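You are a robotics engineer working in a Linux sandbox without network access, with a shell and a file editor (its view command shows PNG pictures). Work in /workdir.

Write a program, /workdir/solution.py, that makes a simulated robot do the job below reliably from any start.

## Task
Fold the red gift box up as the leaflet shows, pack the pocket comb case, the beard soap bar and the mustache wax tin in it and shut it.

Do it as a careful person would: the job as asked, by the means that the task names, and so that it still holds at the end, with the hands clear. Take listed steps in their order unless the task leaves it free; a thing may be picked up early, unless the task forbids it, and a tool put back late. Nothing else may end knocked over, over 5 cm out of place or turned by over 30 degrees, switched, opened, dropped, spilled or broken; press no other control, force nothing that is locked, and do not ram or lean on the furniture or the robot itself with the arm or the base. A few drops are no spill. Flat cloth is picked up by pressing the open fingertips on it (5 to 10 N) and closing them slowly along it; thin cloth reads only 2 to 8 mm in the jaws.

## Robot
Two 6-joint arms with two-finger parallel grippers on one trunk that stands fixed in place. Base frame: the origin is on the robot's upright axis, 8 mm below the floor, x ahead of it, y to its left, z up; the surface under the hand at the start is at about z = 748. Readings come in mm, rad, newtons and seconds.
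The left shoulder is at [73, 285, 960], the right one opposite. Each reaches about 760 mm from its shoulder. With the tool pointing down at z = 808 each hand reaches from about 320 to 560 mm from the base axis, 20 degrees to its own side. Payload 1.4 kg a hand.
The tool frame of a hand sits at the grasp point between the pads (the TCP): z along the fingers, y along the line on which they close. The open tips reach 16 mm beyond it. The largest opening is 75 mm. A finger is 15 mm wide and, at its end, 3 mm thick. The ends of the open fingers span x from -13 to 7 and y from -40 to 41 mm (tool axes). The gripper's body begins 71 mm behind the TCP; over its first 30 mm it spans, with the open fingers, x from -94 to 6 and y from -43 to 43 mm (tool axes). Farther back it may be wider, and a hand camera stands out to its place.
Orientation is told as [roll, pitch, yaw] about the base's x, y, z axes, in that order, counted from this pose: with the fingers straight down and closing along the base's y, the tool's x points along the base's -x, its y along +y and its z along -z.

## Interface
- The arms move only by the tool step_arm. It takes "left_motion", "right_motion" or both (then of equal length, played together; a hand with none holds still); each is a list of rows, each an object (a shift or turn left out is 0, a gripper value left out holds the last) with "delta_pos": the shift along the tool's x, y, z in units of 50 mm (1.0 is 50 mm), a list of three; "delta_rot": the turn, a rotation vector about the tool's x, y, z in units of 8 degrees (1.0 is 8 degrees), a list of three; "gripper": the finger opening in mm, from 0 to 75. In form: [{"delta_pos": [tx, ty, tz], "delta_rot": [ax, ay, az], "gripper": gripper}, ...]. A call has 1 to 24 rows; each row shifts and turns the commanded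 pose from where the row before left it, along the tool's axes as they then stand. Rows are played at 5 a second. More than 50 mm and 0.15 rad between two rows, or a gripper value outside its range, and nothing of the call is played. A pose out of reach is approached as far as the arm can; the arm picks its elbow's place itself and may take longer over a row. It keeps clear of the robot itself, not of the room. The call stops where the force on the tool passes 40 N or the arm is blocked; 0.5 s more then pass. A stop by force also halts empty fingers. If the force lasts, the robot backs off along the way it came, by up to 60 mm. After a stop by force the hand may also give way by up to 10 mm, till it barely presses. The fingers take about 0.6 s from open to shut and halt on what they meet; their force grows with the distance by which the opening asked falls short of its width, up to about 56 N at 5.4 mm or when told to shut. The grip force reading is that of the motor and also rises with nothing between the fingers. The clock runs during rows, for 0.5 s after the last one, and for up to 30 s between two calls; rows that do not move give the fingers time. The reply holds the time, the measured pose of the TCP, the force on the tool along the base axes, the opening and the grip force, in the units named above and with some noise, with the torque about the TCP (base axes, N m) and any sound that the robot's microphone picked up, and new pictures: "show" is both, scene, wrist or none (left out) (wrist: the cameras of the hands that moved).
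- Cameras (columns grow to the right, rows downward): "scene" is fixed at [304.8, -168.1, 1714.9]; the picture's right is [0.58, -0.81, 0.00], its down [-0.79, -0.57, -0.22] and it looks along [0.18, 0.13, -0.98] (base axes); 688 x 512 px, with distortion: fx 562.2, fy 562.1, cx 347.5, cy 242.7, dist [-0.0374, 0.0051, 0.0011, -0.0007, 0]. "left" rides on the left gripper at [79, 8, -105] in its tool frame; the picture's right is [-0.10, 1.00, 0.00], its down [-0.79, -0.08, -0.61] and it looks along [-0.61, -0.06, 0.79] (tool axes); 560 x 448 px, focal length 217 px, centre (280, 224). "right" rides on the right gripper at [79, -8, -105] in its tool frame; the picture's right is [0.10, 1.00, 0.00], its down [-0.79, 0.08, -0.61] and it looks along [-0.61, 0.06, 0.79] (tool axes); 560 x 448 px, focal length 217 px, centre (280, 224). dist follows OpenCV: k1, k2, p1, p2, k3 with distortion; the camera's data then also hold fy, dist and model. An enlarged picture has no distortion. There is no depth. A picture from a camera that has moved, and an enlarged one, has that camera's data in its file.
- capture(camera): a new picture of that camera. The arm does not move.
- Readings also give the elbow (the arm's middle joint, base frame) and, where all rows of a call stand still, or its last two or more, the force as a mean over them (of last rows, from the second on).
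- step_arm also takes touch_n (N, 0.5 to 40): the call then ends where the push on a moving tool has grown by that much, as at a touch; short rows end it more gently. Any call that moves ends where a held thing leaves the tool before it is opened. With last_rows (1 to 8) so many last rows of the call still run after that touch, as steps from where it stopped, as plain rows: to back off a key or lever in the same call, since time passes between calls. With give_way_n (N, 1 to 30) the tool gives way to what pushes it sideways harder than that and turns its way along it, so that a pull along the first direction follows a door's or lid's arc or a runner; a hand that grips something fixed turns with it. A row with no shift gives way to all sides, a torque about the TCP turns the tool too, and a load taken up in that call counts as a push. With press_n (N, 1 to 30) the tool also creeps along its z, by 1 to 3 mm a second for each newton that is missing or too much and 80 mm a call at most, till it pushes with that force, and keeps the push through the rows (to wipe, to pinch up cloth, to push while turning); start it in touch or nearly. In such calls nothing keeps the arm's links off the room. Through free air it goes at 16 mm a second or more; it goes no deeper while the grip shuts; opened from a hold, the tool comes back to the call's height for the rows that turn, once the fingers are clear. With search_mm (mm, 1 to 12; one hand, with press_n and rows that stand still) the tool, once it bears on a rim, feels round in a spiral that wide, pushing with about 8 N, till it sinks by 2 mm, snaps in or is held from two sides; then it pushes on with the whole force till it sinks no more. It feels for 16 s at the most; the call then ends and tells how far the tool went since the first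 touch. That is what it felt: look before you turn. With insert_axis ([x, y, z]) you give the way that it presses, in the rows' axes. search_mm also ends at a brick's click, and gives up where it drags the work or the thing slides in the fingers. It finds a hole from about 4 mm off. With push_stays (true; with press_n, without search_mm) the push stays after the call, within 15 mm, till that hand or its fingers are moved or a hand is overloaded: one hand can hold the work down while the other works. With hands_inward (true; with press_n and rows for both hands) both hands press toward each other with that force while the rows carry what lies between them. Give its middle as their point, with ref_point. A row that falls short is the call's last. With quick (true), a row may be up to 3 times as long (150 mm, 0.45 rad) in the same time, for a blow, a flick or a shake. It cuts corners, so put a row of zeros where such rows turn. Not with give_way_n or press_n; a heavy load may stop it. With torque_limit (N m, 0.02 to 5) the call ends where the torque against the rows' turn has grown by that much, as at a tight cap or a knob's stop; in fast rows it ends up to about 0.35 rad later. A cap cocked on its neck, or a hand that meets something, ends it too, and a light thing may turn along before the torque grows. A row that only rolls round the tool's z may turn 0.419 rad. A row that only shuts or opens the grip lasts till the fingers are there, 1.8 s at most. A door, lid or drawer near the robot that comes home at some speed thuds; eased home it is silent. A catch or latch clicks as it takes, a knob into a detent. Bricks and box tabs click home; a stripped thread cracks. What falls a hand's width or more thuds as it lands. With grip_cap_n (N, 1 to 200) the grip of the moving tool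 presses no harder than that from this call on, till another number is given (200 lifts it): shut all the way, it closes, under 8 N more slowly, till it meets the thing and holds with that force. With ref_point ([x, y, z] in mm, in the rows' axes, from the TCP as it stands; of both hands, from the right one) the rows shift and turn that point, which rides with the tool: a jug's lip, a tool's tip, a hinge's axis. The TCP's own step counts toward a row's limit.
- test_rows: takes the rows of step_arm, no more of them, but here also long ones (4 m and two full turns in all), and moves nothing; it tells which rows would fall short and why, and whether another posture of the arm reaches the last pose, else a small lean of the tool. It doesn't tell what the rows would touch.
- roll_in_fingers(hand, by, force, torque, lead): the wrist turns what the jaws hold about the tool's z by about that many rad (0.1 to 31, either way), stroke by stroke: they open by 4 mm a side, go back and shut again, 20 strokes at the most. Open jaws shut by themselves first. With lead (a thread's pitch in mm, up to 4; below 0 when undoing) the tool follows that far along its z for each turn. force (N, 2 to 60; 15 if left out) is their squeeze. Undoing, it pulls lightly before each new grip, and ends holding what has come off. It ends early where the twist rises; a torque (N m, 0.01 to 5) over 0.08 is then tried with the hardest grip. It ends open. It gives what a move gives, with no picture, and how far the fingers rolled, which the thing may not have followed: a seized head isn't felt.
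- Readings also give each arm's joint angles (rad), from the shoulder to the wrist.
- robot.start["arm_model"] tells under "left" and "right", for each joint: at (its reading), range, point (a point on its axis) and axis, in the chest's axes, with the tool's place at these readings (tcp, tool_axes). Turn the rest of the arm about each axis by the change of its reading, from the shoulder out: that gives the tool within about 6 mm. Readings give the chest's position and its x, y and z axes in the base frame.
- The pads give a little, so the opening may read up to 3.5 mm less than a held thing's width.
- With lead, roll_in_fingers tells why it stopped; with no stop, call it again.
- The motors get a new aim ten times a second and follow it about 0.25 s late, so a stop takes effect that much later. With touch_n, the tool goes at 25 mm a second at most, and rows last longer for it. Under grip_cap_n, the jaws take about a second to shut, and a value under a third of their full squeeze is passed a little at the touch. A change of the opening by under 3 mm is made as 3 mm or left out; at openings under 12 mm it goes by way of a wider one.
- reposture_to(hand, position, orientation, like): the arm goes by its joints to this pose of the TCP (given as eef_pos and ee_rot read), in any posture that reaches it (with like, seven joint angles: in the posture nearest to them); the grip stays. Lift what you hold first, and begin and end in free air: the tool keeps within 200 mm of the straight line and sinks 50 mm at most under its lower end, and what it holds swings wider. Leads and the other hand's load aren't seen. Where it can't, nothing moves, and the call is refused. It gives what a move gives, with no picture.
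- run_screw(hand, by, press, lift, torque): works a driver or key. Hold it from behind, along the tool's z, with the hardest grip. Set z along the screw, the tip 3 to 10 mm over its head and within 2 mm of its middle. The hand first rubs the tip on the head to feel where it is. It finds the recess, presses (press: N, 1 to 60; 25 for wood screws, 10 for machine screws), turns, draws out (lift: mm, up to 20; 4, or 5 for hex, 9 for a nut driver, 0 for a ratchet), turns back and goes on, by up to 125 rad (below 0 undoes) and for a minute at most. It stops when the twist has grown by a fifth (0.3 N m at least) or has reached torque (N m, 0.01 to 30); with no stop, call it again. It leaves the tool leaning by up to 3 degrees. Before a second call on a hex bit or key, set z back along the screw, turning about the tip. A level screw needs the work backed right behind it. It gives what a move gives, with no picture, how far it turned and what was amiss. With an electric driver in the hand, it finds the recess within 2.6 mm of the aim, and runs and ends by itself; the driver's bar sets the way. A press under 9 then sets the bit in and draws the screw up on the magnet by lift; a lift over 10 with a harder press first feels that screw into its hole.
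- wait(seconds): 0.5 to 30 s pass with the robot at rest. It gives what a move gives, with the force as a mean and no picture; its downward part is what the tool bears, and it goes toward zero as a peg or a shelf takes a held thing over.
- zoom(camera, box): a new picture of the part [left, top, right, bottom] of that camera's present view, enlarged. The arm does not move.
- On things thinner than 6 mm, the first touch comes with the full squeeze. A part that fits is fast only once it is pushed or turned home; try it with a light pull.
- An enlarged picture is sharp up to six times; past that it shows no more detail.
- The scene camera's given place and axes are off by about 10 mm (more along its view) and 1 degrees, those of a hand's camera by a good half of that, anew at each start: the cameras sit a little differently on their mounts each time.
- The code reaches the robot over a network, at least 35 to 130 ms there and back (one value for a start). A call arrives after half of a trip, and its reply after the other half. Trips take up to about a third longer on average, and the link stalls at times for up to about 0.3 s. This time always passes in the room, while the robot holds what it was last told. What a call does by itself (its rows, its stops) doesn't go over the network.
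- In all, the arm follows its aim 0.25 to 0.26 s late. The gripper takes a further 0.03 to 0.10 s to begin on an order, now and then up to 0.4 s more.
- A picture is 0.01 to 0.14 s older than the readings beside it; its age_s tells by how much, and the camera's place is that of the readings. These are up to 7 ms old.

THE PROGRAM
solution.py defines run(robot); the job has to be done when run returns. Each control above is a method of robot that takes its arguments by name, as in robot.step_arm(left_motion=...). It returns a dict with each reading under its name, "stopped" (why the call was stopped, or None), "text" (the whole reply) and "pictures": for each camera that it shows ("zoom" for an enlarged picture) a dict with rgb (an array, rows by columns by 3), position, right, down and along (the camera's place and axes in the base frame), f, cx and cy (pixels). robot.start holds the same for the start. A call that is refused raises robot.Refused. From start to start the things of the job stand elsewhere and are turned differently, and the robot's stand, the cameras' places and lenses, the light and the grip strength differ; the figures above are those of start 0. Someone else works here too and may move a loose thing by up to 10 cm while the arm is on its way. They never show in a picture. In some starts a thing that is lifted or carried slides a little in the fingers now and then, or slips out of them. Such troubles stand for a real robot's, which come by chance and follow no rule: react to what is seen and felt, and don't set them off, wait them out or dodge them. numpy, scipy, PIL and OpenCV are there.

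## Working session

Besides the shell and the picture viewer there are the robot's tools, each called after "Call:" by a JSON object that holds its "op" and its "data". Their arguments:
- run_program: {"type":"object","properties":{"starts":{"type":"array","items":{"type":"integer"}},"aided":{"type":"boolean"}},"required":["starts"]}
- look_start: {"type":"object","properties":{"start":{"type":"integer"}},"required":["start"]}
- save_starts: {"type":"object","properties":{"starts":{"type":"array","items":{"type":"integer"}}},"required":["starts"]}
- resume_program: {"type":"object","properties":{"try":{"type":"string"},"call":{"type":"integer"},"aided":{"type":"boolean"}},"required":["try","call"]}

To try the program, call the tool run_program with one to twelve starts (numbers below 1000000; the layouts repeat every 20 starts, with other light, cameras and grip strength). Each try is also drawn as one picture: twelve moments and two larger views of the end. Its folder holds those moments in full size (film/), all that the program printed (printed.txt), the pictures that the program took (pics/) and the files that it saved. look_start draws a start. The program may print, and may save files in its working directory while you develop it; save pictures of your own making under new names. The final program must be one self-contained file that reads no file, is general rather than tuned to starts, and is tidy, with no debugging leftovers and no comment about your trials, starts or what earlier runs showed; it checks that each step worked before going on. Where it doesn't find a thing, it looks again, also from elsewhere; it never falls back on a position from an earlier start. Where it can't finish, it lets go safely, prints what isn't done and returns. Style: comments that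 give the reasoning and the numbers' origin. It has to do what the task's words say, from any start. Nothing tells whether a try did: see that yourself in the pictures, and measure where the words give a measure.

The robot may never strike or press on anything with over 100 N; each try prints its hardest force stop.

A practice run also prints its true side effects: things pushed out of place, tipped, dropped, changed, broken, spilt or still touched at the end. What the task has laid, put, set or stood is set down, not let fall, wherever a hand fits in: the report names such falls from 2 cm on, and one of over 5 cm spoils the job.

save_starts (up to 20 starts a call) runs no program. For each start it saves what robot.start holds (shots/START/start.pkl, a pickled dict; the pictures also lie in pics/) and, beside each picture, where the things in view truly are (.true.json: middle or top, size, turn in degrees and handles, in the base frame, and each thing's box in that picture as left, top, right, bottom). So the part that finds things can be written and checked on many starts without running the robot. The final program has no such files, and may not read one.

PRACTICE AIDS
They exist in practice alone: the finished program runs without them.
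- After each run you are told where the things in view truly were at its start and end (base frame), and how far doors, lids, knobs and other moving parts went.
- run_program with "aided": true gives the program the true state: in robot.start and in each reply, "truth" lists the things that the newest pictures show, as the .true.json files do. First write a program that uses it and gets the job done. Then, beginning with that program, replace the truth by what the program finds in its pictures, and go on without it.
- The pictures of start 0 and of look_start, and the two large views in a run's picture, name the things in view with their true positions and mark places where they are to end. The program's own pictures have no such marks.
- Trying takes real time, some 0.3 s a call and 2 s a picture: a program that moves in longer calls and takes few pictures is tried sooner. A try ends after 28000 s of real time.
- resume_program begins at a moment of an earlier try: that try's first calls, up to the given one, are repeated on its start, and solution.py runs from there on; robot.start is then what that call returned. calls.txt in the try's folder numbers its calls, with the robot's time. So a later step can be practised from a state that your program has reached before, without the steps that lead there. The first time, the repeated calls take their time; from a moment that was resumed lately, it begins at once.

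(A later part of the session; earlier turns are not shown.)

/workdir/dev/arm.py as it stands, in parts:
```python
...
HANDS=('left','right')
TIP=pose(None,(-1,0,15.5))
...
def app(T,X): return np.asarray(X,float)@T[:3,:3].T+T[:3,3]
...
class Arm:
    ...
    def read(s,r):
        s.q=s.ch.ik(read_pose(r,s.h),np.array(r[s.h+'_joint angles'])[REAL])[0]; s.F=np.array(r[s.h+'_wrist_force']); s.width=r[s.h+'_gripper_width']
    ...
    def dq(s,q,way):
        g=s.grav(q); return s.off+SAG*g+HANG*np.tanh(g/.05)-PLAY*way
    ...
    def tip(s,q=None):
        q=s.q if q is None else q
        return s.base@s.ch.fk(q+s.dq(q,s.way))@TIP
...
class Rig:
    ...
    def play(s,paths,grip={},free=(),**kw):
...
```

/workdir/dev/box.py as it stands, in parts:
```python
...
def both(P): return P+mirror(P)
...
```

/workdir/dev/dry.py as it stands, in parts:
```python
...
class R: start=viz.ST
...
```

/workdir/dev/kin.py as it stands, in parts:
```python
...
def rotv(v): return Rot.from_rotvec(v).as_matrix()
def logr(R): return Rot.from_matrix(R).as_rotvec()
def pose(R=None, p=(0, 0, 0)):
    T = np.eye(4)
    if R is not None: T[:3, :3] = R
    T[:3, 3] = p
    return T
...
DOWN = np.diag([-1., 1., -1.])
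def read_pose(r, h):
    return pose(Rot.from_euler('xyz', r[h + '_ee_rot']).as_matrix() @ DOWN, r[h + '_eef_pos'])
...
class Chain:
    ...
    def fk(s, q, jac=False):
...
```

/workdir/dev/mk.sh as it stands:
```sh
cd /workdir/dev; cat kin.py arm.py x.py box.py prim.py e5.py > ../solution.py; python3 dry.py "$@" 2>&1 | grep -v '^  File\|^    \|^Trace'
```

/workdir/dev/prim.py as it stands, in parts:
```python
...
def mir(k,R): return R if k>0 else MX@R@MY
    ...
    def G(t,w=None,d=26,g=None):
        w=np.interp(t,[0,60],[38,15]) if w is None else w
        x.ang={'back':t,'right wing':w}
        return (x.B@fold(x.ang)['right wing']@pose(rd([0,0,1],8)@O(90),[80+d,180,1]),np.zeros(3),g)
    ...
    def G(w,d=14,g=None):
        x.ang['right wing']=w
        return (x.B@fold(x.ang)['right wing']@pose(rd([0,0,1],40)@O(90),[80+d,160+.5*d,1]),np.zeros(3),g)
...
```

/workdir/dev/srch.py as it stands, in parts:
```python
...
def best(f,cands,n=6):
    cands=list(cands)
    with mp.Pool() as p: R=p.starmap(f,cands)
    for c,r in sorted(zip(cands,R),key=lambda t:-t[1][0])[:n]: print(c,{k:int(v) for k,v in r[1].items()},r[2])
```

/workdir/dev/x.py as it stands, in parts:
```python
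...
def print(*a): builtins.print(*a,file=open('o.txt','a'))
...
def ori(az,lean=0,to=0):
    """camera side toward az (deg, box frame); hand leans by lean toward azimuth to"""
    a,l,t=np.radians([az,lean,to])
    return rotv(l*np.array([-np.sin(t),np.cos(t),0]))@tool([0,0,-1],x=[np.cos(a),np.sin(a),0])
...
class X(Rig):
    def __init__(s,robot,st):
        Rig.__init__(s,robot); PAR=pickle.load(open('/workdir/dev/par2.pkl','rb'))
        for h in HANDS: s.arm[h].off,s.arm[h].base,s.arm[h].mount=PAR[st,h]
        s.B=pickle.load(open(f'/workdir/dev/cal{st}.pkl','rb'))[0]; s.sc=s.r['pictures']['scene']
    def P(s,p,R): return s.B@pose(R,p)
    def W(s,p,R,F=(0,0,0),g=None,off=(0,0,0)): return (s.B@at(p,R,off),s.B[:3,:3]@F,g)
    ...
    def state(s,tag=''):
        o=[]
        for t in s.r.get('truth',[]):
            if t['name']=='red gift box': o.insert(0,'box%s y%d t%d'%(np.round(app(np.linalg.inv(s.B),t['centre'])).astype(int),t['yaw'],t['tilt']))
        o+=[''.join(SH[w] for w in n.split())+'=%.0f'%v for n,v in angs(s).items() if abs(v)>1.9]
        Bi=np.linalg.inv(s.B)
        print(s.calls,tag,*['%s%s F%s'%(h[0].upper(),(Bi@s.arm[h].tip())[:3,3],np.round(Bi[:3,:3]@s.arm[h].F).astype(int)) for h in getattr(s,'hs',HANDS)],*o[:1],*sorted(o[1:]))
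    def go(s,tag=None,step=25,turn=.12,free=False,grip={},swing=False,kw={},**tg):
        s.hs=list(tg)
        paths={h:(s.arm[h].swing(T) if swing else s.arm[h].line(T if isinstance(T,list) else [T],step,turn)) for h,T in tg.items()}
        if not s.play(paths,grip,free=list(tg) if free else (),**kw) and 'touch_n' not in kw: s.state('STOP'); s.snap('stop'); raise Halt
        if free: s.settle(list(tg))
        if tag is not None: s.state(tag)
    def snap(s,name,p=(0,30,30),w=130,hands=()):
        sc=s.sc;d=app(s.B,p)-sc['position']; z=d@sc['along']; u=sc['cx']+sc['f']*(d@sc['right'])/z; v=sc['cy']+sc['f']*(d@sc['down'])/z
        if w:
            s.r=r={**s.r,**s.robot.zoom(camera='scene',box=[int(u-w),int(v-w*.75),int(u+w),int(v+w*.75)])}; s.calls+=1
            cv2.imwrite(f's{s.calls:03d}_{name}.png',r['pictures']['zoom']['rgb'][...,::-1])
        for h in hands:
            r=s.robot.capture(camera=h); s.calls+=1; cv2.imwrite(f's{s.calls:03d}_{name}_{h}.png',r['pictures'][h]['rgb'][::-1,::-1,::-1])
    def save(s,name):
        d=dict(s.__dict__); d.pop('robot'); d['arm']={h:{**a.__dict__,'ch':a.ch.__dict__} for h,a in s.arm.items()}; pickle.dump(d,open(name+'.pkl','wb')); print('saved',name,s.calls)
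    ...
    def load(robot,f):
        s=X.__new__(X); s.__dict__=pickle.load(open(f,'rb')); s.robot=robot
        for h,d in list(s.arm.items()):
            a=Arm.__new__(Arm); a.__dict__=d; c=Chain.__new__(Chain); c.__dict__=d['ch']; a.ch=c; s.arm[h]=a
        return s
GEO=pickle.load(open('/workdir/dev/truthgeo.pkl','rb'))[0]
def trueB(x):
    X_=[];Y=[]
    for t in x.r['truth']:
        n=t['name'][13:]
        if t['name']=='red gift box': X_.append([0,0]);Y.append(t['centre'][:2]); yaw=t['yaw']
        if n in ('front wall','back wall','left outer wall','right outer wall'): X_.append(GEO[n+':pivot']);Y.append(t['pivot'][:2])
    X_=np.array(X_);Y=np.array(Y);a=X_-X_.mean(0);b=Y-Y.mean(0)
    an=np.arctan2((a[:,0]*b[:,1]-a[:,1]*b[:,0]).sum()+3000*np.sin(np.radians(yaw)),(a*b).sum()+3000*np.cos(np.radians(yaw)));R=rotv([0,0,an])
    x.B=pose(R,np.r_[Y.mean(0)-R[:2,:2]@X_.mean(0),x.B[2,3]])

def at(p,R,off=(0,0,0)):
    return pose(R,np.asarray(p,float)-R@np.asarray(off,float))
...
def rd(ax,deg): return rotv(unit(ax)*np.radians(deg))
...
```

```bash
cd /workdir/dev && cat > see.py <<'EOF'
from scipy.optimize import least_squares
inv=np.linalg.inv
HALF=[(10.8,-113.4),(86,-113.4),(86,-112),(112.4,-110.2),(137.4,-96.2),(137.4,-62),(133.5,-58),(133.5,-56.7),(146.4,-56.7),(146.4,-53.7),(206.8,-50.7),(206.8,-40),(208,-39),(208,-20),(206.8,-19),(206.8,19),(208,20),(208,39),(206.8,40),(206.8,50.7),(146.4,53.7),(146.4,56.7),(133.5,56.7),(133.5,58),(137.4,62),(137.4,96.3),(112.5,110.3),(86,112.1),(86.6,116.8),(95.9,120.9),(104.2,127.1),(113,136.6),(121.5,148.5),(129.5,162.1),(129.5,201),(80,218.6),(80,223.7),(75.7,223.7),(75.8,253.5),(74.1,261.9),(69.2,269.2),(62.2,273.9),(53.8,275.6)]
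OUTLINE=np.array(both(HALF))
def edge_points(poly,step=4):
    P=[];N=[]
    for a,b in zip(poly[:-1],poly[1:]):
        L=np.linalg.norm(b-a)
        if L<8 or abs(a[0])==208: continue
        d=(b-a)/L
        for t in np.linspace(2,L-2,max(2,int(L/step))): P.append(np.r_[a+d*t,0]);N.append([d[1],-d[0],0])
    return np.array(P),np.array(N)
EDGE,NORMAL=edge_points(OUTLINE)
def given(pic):
    u,_,vt=np.linalg.svd(np.c_[pic['right'],pic['down'],pic['along']]); return pose(u@vt,pic['position'])
def flat(x,y,z,yaw): return pose(rd([0,0,1],yaw),(x,y,z))
class View:
    def __init__(s,pic,T):
        s.T=T; s.f=pic['f']; s.c=np.array([pic['cx'],pic['cy']])-.5; s.rgb=cv2.GaussianBlur(pic['rgb'].astype('f'),(0,0),.7)
    def project(s,X,T=None):
        T=s.T if T is None else T; d=(X-T[:3,3])@T[:3,:3]
        return s.c+s.f*d[...,:2]/np.maximum(d[...,2:],1)
    def colour(s,uv):
        uv=np.clip(uv,-9,9999).astype('f'); return cv2.remap(s.rgb,uv[...,0],uv[...,1],cv2.INTER_LINEAR)
    def plan(s,xs,ys,z):
        return s.colour(s.project(np.stack(np.meshgrid(xs,ys,[z]),-1)[:,:,0]))
def is_red(c): return (c[...,0]>1.7*c[...,1])&(c[...,0]>35)
def spot_blank(view,zs,yaws,near,reach):
    xs,ys=[c+np.arange(-reach-300,reach+301,5.) for c in near[:2]]; best=(-1e9,None)
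    for z in zs:
        c=view.plan(xs,ys,z); red=is_red(c)
        if not red.any(): continue
        vote=red-1.*(~red&(c[...,1]>.8*np.median(c[red,0])))
        for yaw in yaws:
            m=np.zeros((121,121),'f'); cv2.fillPoly(m,[np.int32(np.round(OUTLINE@rd([0,0,1],yaw)[:2,:2].T/5+60))],1)
            _,sc,_,(i,j)=cv2.minMaxLoc(cv2.matchTemplate(vote.astype('f'),2*m-cv2.dilate(m,np.ones((7,7))),cv2.TM_CCORR))
            if sc>best[0]: best=(sc,flat(xs[i+60],ys[j+60],z,yaw))
    return best
def find_edges(view,uv,n,reach):
    s=np.arange(-reach-3,reach+3.01,.5); V=view.colour(uv[:,None]+n[:,None]*s[None,:,None]); a=V[:,:-10];b=V[:,10:]; G=V[...,1]
    ok=is_red(a)&(b[...,0]<1.45*b[...,1])&(b[...,1]>.7*a[...,0])
    sc=(G[:,6:-4]-G[:,4:-6])*ok/(1+(s[5:-5]/reach)**2); k=sc.argmax(1)
    d=np.maximum(np.diff(G[np.arange(len(k))[:,None],k[:,None]+np.arange(11)],axis=1),0)**2
    return uv+n*(s[k]+.38+(d*(np.arange(10)*.5+.25)).sum(1)/(d.sum(1)+1e-6))[:,None],sc.max(1)>4
def image_normals(view,X,out,along):
    uv=view.project(X); n=view.project(X+out)-uv; t=view.project(X+along)-uv
    t/=np.linalg.norm(t,axis=1)[:,None]+1e-9; n-=t*(n*t).sum(1)[:,None]
    return uv,n/(np.linalg.norm(n,axis=1)[:,None]+1e-9)
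def nudge(T,x): return T@pose(rotv(np.radians(x[3:])),x[:3])
def locate_camera(view,B,reaches=(25,20,14,8,4,3)):
    for reach in reaches:
        S=EDGE.copy(); S[:,2]=np.where(((app(inv(B),view.T[:3,3])-EDGE)*NORMAL).sum(1)>0,0,1.6); X=app(B,S)
        uv,n=image_normals(view,X,NORMAL@B[:3,:3].T,np.cross([0,0,1],NORMAL)@B[:3,:3].T)
        m,g=find_edges(view,uv,n,reach)
        if g.sum()<50: return None
        r=least_squares(lambda x:np.r_[((view.project(X[g],nudge(view.T,x))-m[g])*n[g]).sum(1),x*.01*reach],np.zeros(6),loss='cauchy',f_scale=reach/6); view.T=nudge(view.T,r.x)
    e=np.abs(r.fun[:-6]); view.q=(int(g.sum()),round(np.median(e),2),round((e<.7).mean(),2))
    return inv(r.jac.T@r.jac)*.5**2 if (e<.7).mean()>.8 else None
def scene_view(x,c=None,r=None):
    sc=x.sc; H,W=sc['rgb'].shape[:2]; box=[0,0,W,H]
    if c is not None:
        d=app(inv(x.fix@given(sc)),c); u,v=sc['f']*d[:2]/d[2]+[sc['cx'],sc['cy']]; h=min(H/2,sc['f']*r/d[2]); w=h*W/H
        u=np.clip(u,w,W-w); v=np.clip(v,h,H-h); box=[int(u-w),int(v-h),int(u+w),int(v+h)]
    r=x.robot.zoom(camera='scene',box=box); x.r={**x.r,**r}; x.calls+=1; pic=r['pictures']['zoom']; x.log('scene',pic)
    return View(pic,x.fix@given(pic))
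def park(x,hands=HANDS,at=(250,450)):
    x.go(swing=True,**{h:pose(DOWN,(at[0],at[1]*(1 if h=='left' else -1),965)) for h in hands})
def survey(x):
    v=scene_view(x); sc,B=spot_blank(v,[740],range(-180,180,5),(380,-40),200)
    v=scene_view(x,app(B,(0,60,0)),265); T0=v.T; ok=locate_camera(v,B) is not None
    A=T0@inv(v.T)@B; x.B=flat(*A[:3,3],np.degrees(np.arctan2(A[1,0],A[0,0]))); x.fix=x.B@inv(A)@x.fix
    print('survey',sc,v.q,x.B[:3,3],np.degrees(logr(x.fix[:3,:3]))); return ok
POSES=[((150,0,150),(270,8,0)),((140,20,140),(330,15,330)),((150,-30,140),(225,15,320)),((140,30,130),(20,20,0)),
 ((150,80,75),(270,22,290)),((110,60,75),(270,60,352)),((120,30,70),(245,60,335)),((90,20,65),(300,45,330)),((90,-60,60),(360,25,350)),((90,30,60),(360,45,330)),((170,0,60),(360,42,360)),((120,30,60),(360,32,300)),((120,20,60),(270,36,290)),((190,10,60),(270,8,320))]
def calibrate(x):
    c=app(x.B,(0,50,0)); F=flat(360,.6*c[1],c[2],-90); shots={h:[] for h in HANDS}; M={}
    def fit(h):
        a=x.arm[h]; p0=a.ch.pt[0]; good=[s for s in shots[h] if s[2] is not None]
        un=lambda p:(np.radians(p[:6]),pose(rotv(np.radians(np.r_[p[15:17],0])),p[12:15]+p0)@pose(None,-p0),nudge(M[h],p[6:12]))
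        def res(p):
            o,b,m=un(p); out=[]
            for q,v,w in good:
                D=inv(v.T)@b@a.ch.fk(q+o)@TIP@m; out.append(w@np.r_[D[:3,3],np.degrees(logr(D[:3,:3]))])
            return np.ravel(out)
        prior=np.array([1,1,1,4,4,4,6,6,6,1,1,1,20,20,20,1.5,1.5])
        r=least_squares(lambda p:np.r_[res(p),p/prior],np.zeros(17),loss='soft_l1',f_scale=2); a.off,a.base,a.mount=un(r.x); return r
    def weigh(s,cov): s[2]=None if cov is None else inv(np.linalg.cholesky(cov+np.diag([.4,.4,.4,.1,.1,.1])**2))
    for i,(p,o) in enumerate(POSES):
        x.go(swing=True,**{h:F@pose(mir(k,ori(*o)),np.multiply(p,(k,1,1))) for h,k in zip(HANDS,(-1,1))},learn=True)
        x.play({h:[] for h in HANDS},show='wrist')
        for h,a in x.arm.items():
            pic=x.r['pictures'][h]; x.log(h,pic)
            if i==0: M[h]=a.mount=inv(read_pose(x.r,h)@TIP)@given(pic)
            v=View(pic,a.tip()@a.mount); s=[a.q+a.dq(a.q,a.way),v,None]; shots[h].append(s)
            if sum(t[2] is not None for t in shots[h])<4:
                yaw=np.degrees(np.arctan2(x.B[1,0],x.B[0,0])); A=spot_blank(v,x.B[2,3]+np.arange(-45,46,15),yaw+np.arange(-12,13,4),x.B[:3,3],90)[1]
                if A is not None: v.T=x.B@inv(A)@v.T
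            weigh(s,locate_camera(v,x.B))
            if s[2] is not None and i<6: fit(h)
    for h,a in x.arm.items():
        fit(h)
        for s in shots[h]:
            s[1].T=a.base@a.ch.fk(s[0]+a.off)@TIP@a.mount; weigh(s,locate_camera(s[1],x.B,(8,4,3)))
        r=fit(h); print(h,r.x,sum(s[2] is not None for s in shots[h]),'rms %.2f'%np.sqrt(np.mean(r.fun[:-17]**2)))
    S=pose(None,np.mean([a.ch.pt[0]-app(a.base,a.ch.pt[0]) for a in x.arm.values()],0))
    x.B=S@x.B; x.fix=S@x.fix
    for a in x.arm.values(): a.base=S@a.base
EOF
python3 - <<'EOF'
s=open('x.py').read()
s=s.replace("""    def __init__(s,robot,st):
        Rig.__init__(s,robot); PAR=pickle.load(open('/workdir/dev/par2.pkl','rb'))
        for h in HANDS: s.arm[h].off,s.arm[h].base,s.arm[h].mount=PAR[st,h]
        s.B=pickle.load(open(f'/workdir/dev/cal{st}.pkl','rb'))[0]; s.sc=s.r['pictures']['scene']
""","""    G=np.eye(4)
    def __init__(s,robot):
        Rig.__init__(s,robot); s.sc=s.r['pictures']['scene']; s.fix=np.eye(4); s.B=flat(385,0,740,-90); s.ang={}
    def log(s,cam,pic):
        a=s.arm.get(cam); T=s.fix@given(pic) if a is None else a.tip()@getattr(a,'mount',np.eye(4))
        pickle.dump(dict(call=s.calls,cam=cam,pic={**pic,'rgb':cv2.imencode('.png',pic['rgb'])[1]},T=T,B=s.B,G=s.G,ang=dict(s.ang),truth=s.r.get('truth'),q={h:(b.q,b.way) for h,b in s.arm.items()}),open('views.pkl','ab'))
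""")
s=s.replace("swing=False,kw={},**tg)","swing=False,kw={},learn=False,**tg)").replace("list(tg) if free else ()","list(tg) if free or learn else ()")
s=s.replace("    x.B=pose(R,np.r_[Y.mean(0)-R[:2,:2]@X_.mean(0),x.B[2,3]])\n","    T=pose(R,np.r_[Y.mean(0)-R[:2,:2]@X_.mean(0),z if gauge else x.B[2,3]-x.G[2,3]])\n    if gauge: x.G=x.B@inv(T); print('gauge',x.B[:3,3]-T[:3,3],np.degrees(logr(x.G[:3,:3])))\n    x.B=x.G@T\n").replace("def trueB(x):","def trueB(x,gauge=False):").replace("yaw=t['yaw']\n","yaw=t['yaw']; z=t['foot_top_z'][0]\n").replace("app(np.linalg.inv(s.B),t['centre'])","app(inv(s.B)@s.G,t['centre'])")
open('x.py','w').write(s)
EOF
sed -i 's/box.py prim.py/box.py see.py prim.py/' mk.sh
cat > e5.py <<'EOF'
def run(robot):
    x=X(robot); park(x); F=flat(360,0,740,-90)
    for p,o in POSES: x.go('',swing=True,**{h:F@pose(mir(k,ori(*o)),np.multiply(p,(k,1,1))) for h,k in zip(HANDS,(-1,1))})
EOF
sh mk.sh
cat > e5.py <<'EOF'
def run(robot):
    x=X(robot); park(x); survey(x); calibrate(x); park(x); scene_view(x); trueB(x,True); x.save('a')
EOF
cat kin.py arm.py x.py box.py see.py prim.py e5.py > ../solution.py
```

```text
 rows 14 joint (14, 'l4') gap (188.9, 6, 2) body 158 low 198
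 rows 10 joint (30, 'l4') gap (93.8, 7, 3) body 165 low 191
 rows 19 joint (42, 'l4') gap (107.8, 7, 3) body 124 low 179
 rows 26 joint (33, 'l6') gap (127.8, 3, 7) body 118 low 174
 rows 19 joint (38, 'l6') gap (133.1, 7, 3) body 139 low 118
 rows 10 joint (30, 'l5') gap (165.8, 4, 0) body 133 low 52
 rows 5 joint (32, 'l5') gap (186.6, 4, 0) body 74 low 45
 rows 10 joint (36, 'l3') gap (116.3, 4, 0) body 70 low 49
 rows 10 joint (40, 'l3') gap (60.1, 6, 2) body 60 low 83
 rows 5 joint (35, 'l3') gap (91.0, 6, 2) body 100 low 75
 rows 5 joint (37, 'r3') gap (229.7, 6, 2) body 123 low 76
 rows 7 joint (40, 'l3') gap (94.8, 7, 3) body 119 low 78
 rows 14 joint (37, 'l3') gap (73.6, 7, 3) body 49 low 80
 rows 5 joint (42, 'l3') gap (210.4, 6, 2) body 82 low 97
```

```bash
cd /workdir && ls runs | tail -2 && tail -3 solution.py
```

```text
044_start2
045_start2
    x.go('open',kw=S,**{h:[pinch(180,-25)]*4+[(pose(None,(0,0,70))@pinch(180)[0],np.zeros(3),None)]}); x.snap('end',(86*k,0,30),80,hands=HANDS)
def run(robot):
    x=X(robot); park(x); survey(x); calibrate(x); park(x); scene_view(x); trueB(x,True); x.save('a')
```

Call:
{"op": "run_program", "data": {"starts": [7,11,13], "aided": true}}

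```text
start 7: the program ran to its end; ended at 66 s after 34 calls; force stops 0; side effects: none; picture: runs/046_start7/film.png
truly, at the start (base frame, mm): red gift box middle [339.0, 69.0, 748.0], turned -112.0 degrees; pocket comb case middle [513.0, -251.0, 755.0], turned -8.0 degrees; red gift box inside top [342.0, 67.0, 749.0], turned -112.0 degrees; beard soap bar middle [342.0, -277.0, 756.0], turned -62.0 degrees; mustache wax tin middle [469.0, 218.0, 757.0], turned -138.0 degrees; red gift box front wall middle [260.0, 101.0, 748.0], turned to -0.0 degrees (shut 90.0, open 0.0); red gift box left front ear middle [304.0, 203.0, 748.0], turned to -0.0 degrees (shut 90.0, open 0.0); red gift box left outer wall middle [383.0, 177.0, 748.0], turned to -0.0 degrees (shut 90.0, open 0.0); red gift box left wall top middle [395.0, 206.0, 748.0], turned to 0.0 degrees (shut 90.0, open 0.0); red gift box back wall middle [417.0, 36.0, 748.0], turned to 0.0 degrees (shut 90.0, open 0.0); red gift box left inner wall middle [407.0, 235.0, 748.0], turned to 0.0 degrees (shut 90.0, open 0.0); red gift box left back ear middle [458.0, 139.0, 748.0], turned to 0.0 degrees (shut 90.0, open 0.0); red gift box right front ear middle [219.0, -2.0, 748.0], turned to -0.0 degrees (shut 90.0, open 0.0); red gift box right outer wall middle [294.0, -40.0, 748.0], turned to -0.0 degrees (shut 90.0, open 0.0); red gift box right wall top middle [282.0, -69.0, 748.0], turned to -0.0 degrees (shut 90.0, open 0.0); red gift box right back ear middle [374.0, -65.0, 748.0], turned to 0.0 degrees (shut 90.0, open 0.0)
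truly, at the end (base frame, mm): red gift box middle [339.0, 69.0, 748.0], turned -112.0 degrees; pocket comb case middle [513.0, -251.0, 755.0], turned -8.0 degrees; red gift box inside top [342.0, 67.0, 749.0], turned -112.0 degrees; beard soap bar middle [342.0, -277.0, 756.0], turned -62.0 degrees; mustache wax tin middle [469.0, 218.0, 757.0], turned -138.0 degrees; red gift box left inner wall middle [407.0, 235.0, 748.0], turned to 0.0 degrees (shut 90.0, open 0.0); red gift box right lid wing middle [458.0, -90.0, 748.0], turned to 0.0 degrees (shut 90.0, open 0.0); red gift box left wall top middle [395.0, 206.0, 748.0], turned to 0.0 degrees (shut 90.0, open 0.0); red gift box left front ear middle [304.0, 203.0, 748.0], turned to -0.0 degrees (shut 90.0, open 0.0)
truly, parts that move: red gift box front wall turns from 90 (shut) to 0 (open) degrees: -0 at the start, -0 to -0 on the way, -0 at the end; red gift box left front ear turns from 90 (shut) to 0 (open) degrees: -0 at the start, -0 to -0 on the way, -0 at the end; red gift box left outer wall turns from 90 (shut) to 0 (open) degrees: -0 at the start, -0 to -0 on the way, -0 at the end; red gift box left wall top turns from 90 (shut) to 0 (open) degrees: 0 at the start, 0 to 0 on the way, 0 at the end; red gift box back wall turns from 90 (shut) to 0 (open) degrees: 0 at the start, 0 to 0 on the way, 0 at the end; red gift box left inner wall turns from 90 (shut) to 0 (open) degrees: 0 at the start, 0 to 0 on the way, 0 at the end; red gift box left back ear turns from 90 (shut) to 0 (open) degrees: 0 at the start, 0 to 0 on the way, 0 at the end; red gift box right front ear turns from 90 (shut) to 0 (open) degrees: -0 at the start, -0 to -0 on the way, -0 at the end

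start 11: the program crashed; ended at 28 s after 12 calls; force stops 0; side effects: none; picture: runs/046_start11/film.png
truly, at the start (base frame, mm): red gift box middle [309.0, -145.0, 735.0], turned -131.0 degrees; pocket comb case middle [465.0, -308.0, 744.0], turned -64.0 degrees; red gift box inside top [312.0, -147.0, 736.0], turned -131.0 degrees; beard soap bar middle [317.0, -315.0, 746.0], turned 86.0 degrees; mustache wax tin middle [392.0, 194.0, 743.0], turned 111.0 degrees; red gift box right back ear middle [299.0, -283.0, 735.0], turned to -0.0 degrees (shut 90.0, open 0.0); red gift box left front ear middle [319.0, -7.0, 735.0], turned to -0.0 degrees (shut 90.0, open 0.0); red gift box right outer wall middle [232.0, -233.0, 735.0], turned to 0.0 degrees (shut 90.0, open 0.0); red gift box right wall top middle [211.0, -257.0, 735.0], turned to 0.0 degrees (shut 90.0, open 0.0); red gift box right inner wall middle [191.0, -280.0, 735.0], turned to 0.0 degrees (shut 90.0, open 0.0); red gift box front wall middle [245.0, -89.0, 735.0], turned to 0.0 degrees (shut 90.0, open 0.0); red gift box right lid wing middle [371.0, -333.0, 735.0], turned to -0.0 degrees (shut 90.0, open 0.0); red gift box back wall middle [373.0, -200.0, 735.0], turned to -0.0 degrees (shut 90.0, open 0.0); red gift box left outer wall middle [386.0, -56.0, 735.0], turned to -0.0 degrees (shut 90.0, open 0.0); red gift box left wall top middle [407.0, -32.0, 735.0], turned to -0.0 degrees (shut 90.0, open 0.0); red gift box right front ear middle [173.0, -173.0, 735.0], turned to 0.0 degrees (shut 90.0, open 0.0)
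truly, at the end (base frame, mm): red gift box middle [309.0, -145.0, 735.0], turned -131.0 degrees; pocket comb case middle [465.0, -308.0, 744.0], turned -64.0 degrees; red gift box inside top [312.0, -147.0, 736.0], turned -131.0 degrees; beard soap bar middle [317.0, -315.0, 746.0], turned 86.0 degrees; mustache wax tin middle [392.0, 194.0, 743.0], turned 111.0 degrees; red gift box left inner wall middle [427.0, -9.0, 735.0], turned to -0.0 degrees (shut 90.0, open 0.0); red gift box left wall top middle [407.0, -32.0, 735.0], turned to -0.0 degrees (shut 90.0, open 0.0); red gift box left outer wall middle [386.0, -56.0, 735.0], turned to -0.0 degrees (shut 90.0, open 0.0); red gift box left front ear middle [319.0, -7.0, 735.0], turned to -0.0 degrees (shut 90.0, open 0.0); red gift box lid middle [436.0, -255.0, 735.0], turned to 0.0 degrees (shut 90.0, open 0.0); red gift box right lid wing middle [371.0, -333.0, 735.0], turned to -0.0 degrees (shut 90.0, open 0.0); red gift box tuck flap middle [497.0, -308.0, 735.0], turned to -0.0 degrees (shut 90.0, open 0.0); red gift box left back ear middle [444.0, -116.0, 735.0], turned to 0.0 degrees (shut 90.0, open 0.0); red gift box back wall middle [373.0, -200.0, 735.0], turned to -0.0 degrees (shut 90.0, open 0.0); red gift box right back ear middle [299.0, -283.0, 735.0], turned to -0.0 degrees (shut 90.0, open 0.0); red gift box left lid wing middle [504.0, -180.0, 735.0], turned to 0.0 degrees (shut 90.0, open 0.0)
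truly, parts that move: red gift box right back ear turns from 90 (shut) to 0 (open) degrees: -0 at the start, -0 to -0 on the way, -0 at the end; red gift box left front ear turns from 90 (shut) to 0 (open) degrees: -0 at the start, -0 to -0 on the way, -0 at the end; red gift box right outer wall turns from 90 (shut) to 0 (open) degrees: 0 at the start, 0 to 0 on the way, 0 at the end; red gift box right wall top turns from 90 (shut) to 0 (open) degrees: 0 at the start, 0 to 0 on the way, 0 at the end; red gift box right inner wall turns from 90 (shut) to 0 (open) degrees: 0 at the start, 0 to 0 on the way, 0 at the end; red gift box front wall turns from 90 (shut) to 0 (open) degrees: 0 at the start, 0 to 0 on the way, 0 at the end; red gift box right lid wing turns from 90 (shut) to 0 (open) degrees: -0 at the start, -0 to -0 on the way, -0 at the end; red gift box back wall turns from 90 (shut) to 0 (open) degrees: -0 at the start, -0 to -0 on the way, -0 at the end
Traceback (most recent call last):
  File "solution.py", line 502, in run
    x=X(robot); park(x); survey(x); calibrate(x); park(x); scene_view(x); trueB(x,True); x.save('a')
                                    ~~~~~~~~~^^^
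  File "solution.py", line 350, in calibrate
    x.go(swing=True,**{h:F@pose(mir(k,ori(*o)),np.multiply(p,(k,1,1))) for h,k in zip(HANDS,(-1,1))},learn=True)
    ~~~~^^^^^^^^^^^^^^^^^^^^^^^^^^^^^^^^^^^^^^^^^^^^^^^^^^^^^^^^^^^^^^^^^^^^^^^^^^^^^^^^^^^^^^^^^^^^^^^^^^^^^^^^
  File "solution.py", line 188, in go
    paths={h:(s.arm[h].swing(T) if swing else s.arm[h].line(T if isinstance(T,list) else [T],step,turn)) for h,T in tg.items()}
              ~~~~~~~~~~~~~~^^^
  File "solution.py", line 108, in swing
    q=s.solve(T,s.ch.q0*[1,1,1,1,1,0]); n=1
  File "solution.py", line 92, in solve
    if e>1: raise Unreachable(f'{s.h} {e:.1f} {np.round(qt,2)} {np.round(T[:3,3])}')
            ^^^^^^^^^^^^^^^^^^^^^^^^^^^^^^^^^^^^^^^^^^^^^^^^^^^^^^^^^^^^^^^^^^^^^^^^
<run_path>.Unreachable: right 270.7 [ 0.3 -1.1  3.4  0.1  1.5  0.3] [ 440. -258.  810.]

start 13: the program crashed; ended at 53 s after 28 calls; force stops 1, the hardest at 42 N; side effects: none; picture: runs/046_start13/film.png
truly, at the start (base frame, mm): red gift box middle [328.0, 72.0, 749.0], turned -101.0 degrees; pocket comb case middle [502.0, -202.0, 756.0], turned 141.0 degrees; red gift box inside top [331.0, 71.0, 750.0], turned -101.0 degrees; beard soap bar middle [301.0, -310.0, 758.0], turned 112.0 degrees; mustache wax tin middle [292.0, 377.0, 757.0], turned 29.0 degrees; red gift box right inner wall middle [295.0, -104.0, 749.0], turned to 0.0 degrees (shut 90.0, open 0.0); red gift box right wall top middle [300.0, -74.0, 749.0], turned to 0.0 degrees (shut 90.0, open 0.0); red gift box right outer wall middle [306.0, -43.0, 749.0], turned to -0.0 degrees (shut 90.0, open 0.0); red gift box right back ear middle [389.0, -52.0, 749.0], turned to 0.0 degrees (shut 90.0, open 0.0);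 red gift box right front ear middle [225.0, -21.0, 749.0], turned to -0.0 degrees (shut 90.0, open 0.0); red gift box right lid wing middle [477.0, -59.0, 749.0], turned to 0.0 degrees (shut 90.0, open 0.0); red gift box front wall middle [244.0, 88.0, 749.0], turned to 0.0 degrees (shut 90.0, open 0.0); red gift box back wall middle [411.0, 57.0, 749.0], turned to -0.0 degrees (shut 90.0, open 0.0); red gift box left front ear middle [266.0, 196.0, 749.0], turned to -0.0 degrees (shut 90.0, open 0.0); red gift box left outer wall middle [349.0, 188.0, 749.0], turned to -0.0 degrees (shut 90.0, open 0.0); red gift box lid middle [494.0, 41.0, 749.0], turned to -0.0 degrees (shut 90.0, open 0.0)
truly, at the end (base frame, mm): red gift box middle [332.0, 100.0, 749.0], turned -98.0 degrees; pocket comb case middle [502.0, -202.0, 756.0], turned 141.0 degrees; red gift box inside top [336.0, 99.0, 750.0], turned -98.0 degrees; beard soap bar middle [301.0, -310.0, 758.0], turned 112.0 degrees; mustache wax tin middle [292.0, 377.0, 757.0], turned 29.0 degrees; red gift box left outer wall middle [348.0, 216.0, 749.0], turned to 0.0 degrees (shut 90.0, open 0.0); red gift box left wall top middle [353.0, 247.0, 749.0], turned to 0.0 degrees (shut 90.0, open 0.0); red gift box left inner wall middle [357.0, 277.0, 749.0], turned to 0.0 degrees (shut 90.0, open 0.0); red gift box left front ear middle [265.0, 221.0, 749.0], turned to 0.0 degrees (shut 90.0, open 0.0); red gift box right inner wall middle [306.0, -78.0, 749.0], turned to 0.0 degrees (shut 90.0, open 0.0); red gift box left back ear middle [430.0, 197.0, 749.0], turned to 0.0 degrees (shut 90.0, open 0.0); red gift box right back ear middle [399.0, -22.0, 749.0], turned to 0.0 degrees (shut 90.0, open 0.0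); red gift box right wall top middle [311.0, -48.0, 749.0], turned to 0.1 degrees (shut 90.0, open 0.0); red gift box right outer wall middle [315.0, -17.0, 749.0], turned to 0.0 degrees (shut 90.0, open 0.0); red gift box front wall middle [248.0, 112.0, 749.0], turned to 0.0 degrees (shut 90.0, open 0.0); red gift box right lid wing middle [486.0, -25.0, 749.0], turned to 0.1 degrees (shut 90.0, open 0.0)
truly, parts that move: red gift box right inner wall turns from 90 (shut) to 0 (open) degrees: 0 at the start, 0 to 0 on the way, 0 at the end; red gift box right wall top turns from 90 (shut) to 0 (open) degrees: 0 at the start, 0 to 0.1 on the way, 0.1 at the end; red gift box right outer wall turns from 90 (shut) to 0 (open) degrees: -0 at the start, -0 to -0 on the way, 0 at the end; red gift box right back ear turns from 90 (shut) to 0 (open) degrees: 0 at the start, 0 to 0 on the way, 0 at the end; red gift box right front ear turns from 90 (shut) to 0 (open) degrees: -0 at the start, -0 to -0 on the way, 0 at the end; red gift box right lid wing turns from 90 (shut) to 0 (open) degrees: 0 at the start, 0 to 0.1 on the way, 0.1 at the end; red gift box front wall turns from 90 (shut) to 0 (open) degrees: 0 at the start, 0 to 0 on the way, 0 at the end; red gift box back wall turns from 90 (shut) to 0 (open) degrees: -0 at the start, -0 to -0 on the way, 0 at the end
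Traceback (most recent call last):
  File "solution.py", line 502, in run
    x=X(robot); park(x); survey(x); calibrate(x); park(x); scene_view(x); trueB(x,True); x.save('a')
                                    ~~~~~~~~~^^^
  File "solution.py", line 350, in calibrate
    x.go(swing=True,**{h:F@pose(mir(k,ori(*o)),np.multiply(p,(k,1,1))) for h,k in zip(HANDS,(-1,1))},learn=True)
    ~~~~^^^^^^^^^^^^^^^^^^^^^^^^^^^^^^^^^^^^^^^^^^^^^^^^^^^^^^^^^^^^^^^^^^^^^^^^^^^^^^^^^^^^^^^^^^^^^^^^^^^^^^^^
  File "solution.py", line 189, in go
    if not s.play(paths,grip,free=list(tg) if free or learn else (),**kw) and 'touch_n' not in kw: s.state('STOP'); s.snap('stop'); raise Halt
                                                                                                                                    ^^^^^^^^^^
<run_path>.Halt
```

```bash
cd /workdir && tail -n 9 runs/046*/o.txt
```

```text
==> runs/046_start11/o.txt <==
survey 3834.0 (211, np.float64(0.09), np.float64(1.0)) [ 268.6 -146.5  734.7] [-0.  -1.3  0. ]

==> runs/046_start13/o.txt <==
survey 5113.0 (344, np.float64(0.08), np.float64(1.0)) [321.1  79.4 739.7] [ 0.3 -0.4  0. ]
  !! 27 ['stopped in row 5 (right hand): the force on the tool passed its limit at 42 N (the readings are from after the stop); the commanded pose is now the measured one']
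27 STOP L[-130.3   25.1   40. ] F[ 1 -2 -1] R[205.9  86.4  64.2] F[1 0 1] box[-22   7   9] y-98 t0

==> runs/046_start7/o.txt <==
survey 5056.0 (332, np.float64(0.09), np.float64(1.0)) [330.5  45.7 760.6] [ 0.7  0.3 -0. ]
left [  1.9  -0.5   2.2   2.6   0.2   1.4  -4.5  -1.6  -5.6  -0.1   0.2   0.3  10.2 -24.2   3.2  -0.5  -0.5] 11 rms 10.89
right [  -9.3  -11.9   -0.2   53.    27.     1.8    0.9    1.2    1.7   -5.4    0.6    0.5  174.8  263.  -160.4   38.5  -21.1] 3 rms 22.42
gauge [-101.  -142.7   92.2] [ 0.   0.  -0.7]
saved a 34
```

```bash
cd /workdir && ls dev && wc -l dev/*.py
```

```text
arm.py
body.pkl
body.py
box.py
cal1.py
cal2.pkl
cal2.py
cal3.py
cal4.pkl
cal4.py
cal5.py
cal6.py
cal7.py
dry.py
e1.py
e2.py
e3.py
e4.py
e5.py
e6.py
fast.py
geo.py
kin.py
last.sh
mk.sh
mont.py
ovl.py
p1.py
par.pkl
par2.pkl
prim.py
r1.py
r2.py
r3.py
sc2.pkl
see.py
srch.py
stiff.py
top.py
truthgeo.pkl
viz.py
x.py
   98 dev/arm.py
   23 dev/body.py
   22 dev/box.py
   62 dev/cal1.py
   29 dev/cal2.py
   33 dev/cal3.py
   22 dev/cal4.py
   30 dev/cal5.py
   35 dev/cal6.py
   22 dev/cal7.py
   48 dev/dry.py
   39 dev/e1.py
   31 dev/e2.py
   29 dev/e3.py
   21 dev/e4.py
    2 dev/e5.py
   11 dev/e6.py
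   38 dev/fast.py
   38 dev/geo.py
   57 dev/kin.py
   14 dev/mont.py
   22 dev/ovl.py
   13 dev/p1.py
  132 dev/prim.py
   14 dev/r1.py
   24 dev/r2.py
   13 dev/r3.py
  107 dev/see.py
   24 dev/srch.py
   11 dev/stiff.py
   17 dev/top.py
   68 dev/viz.py
   84 dev/x.py
 1233 total
```

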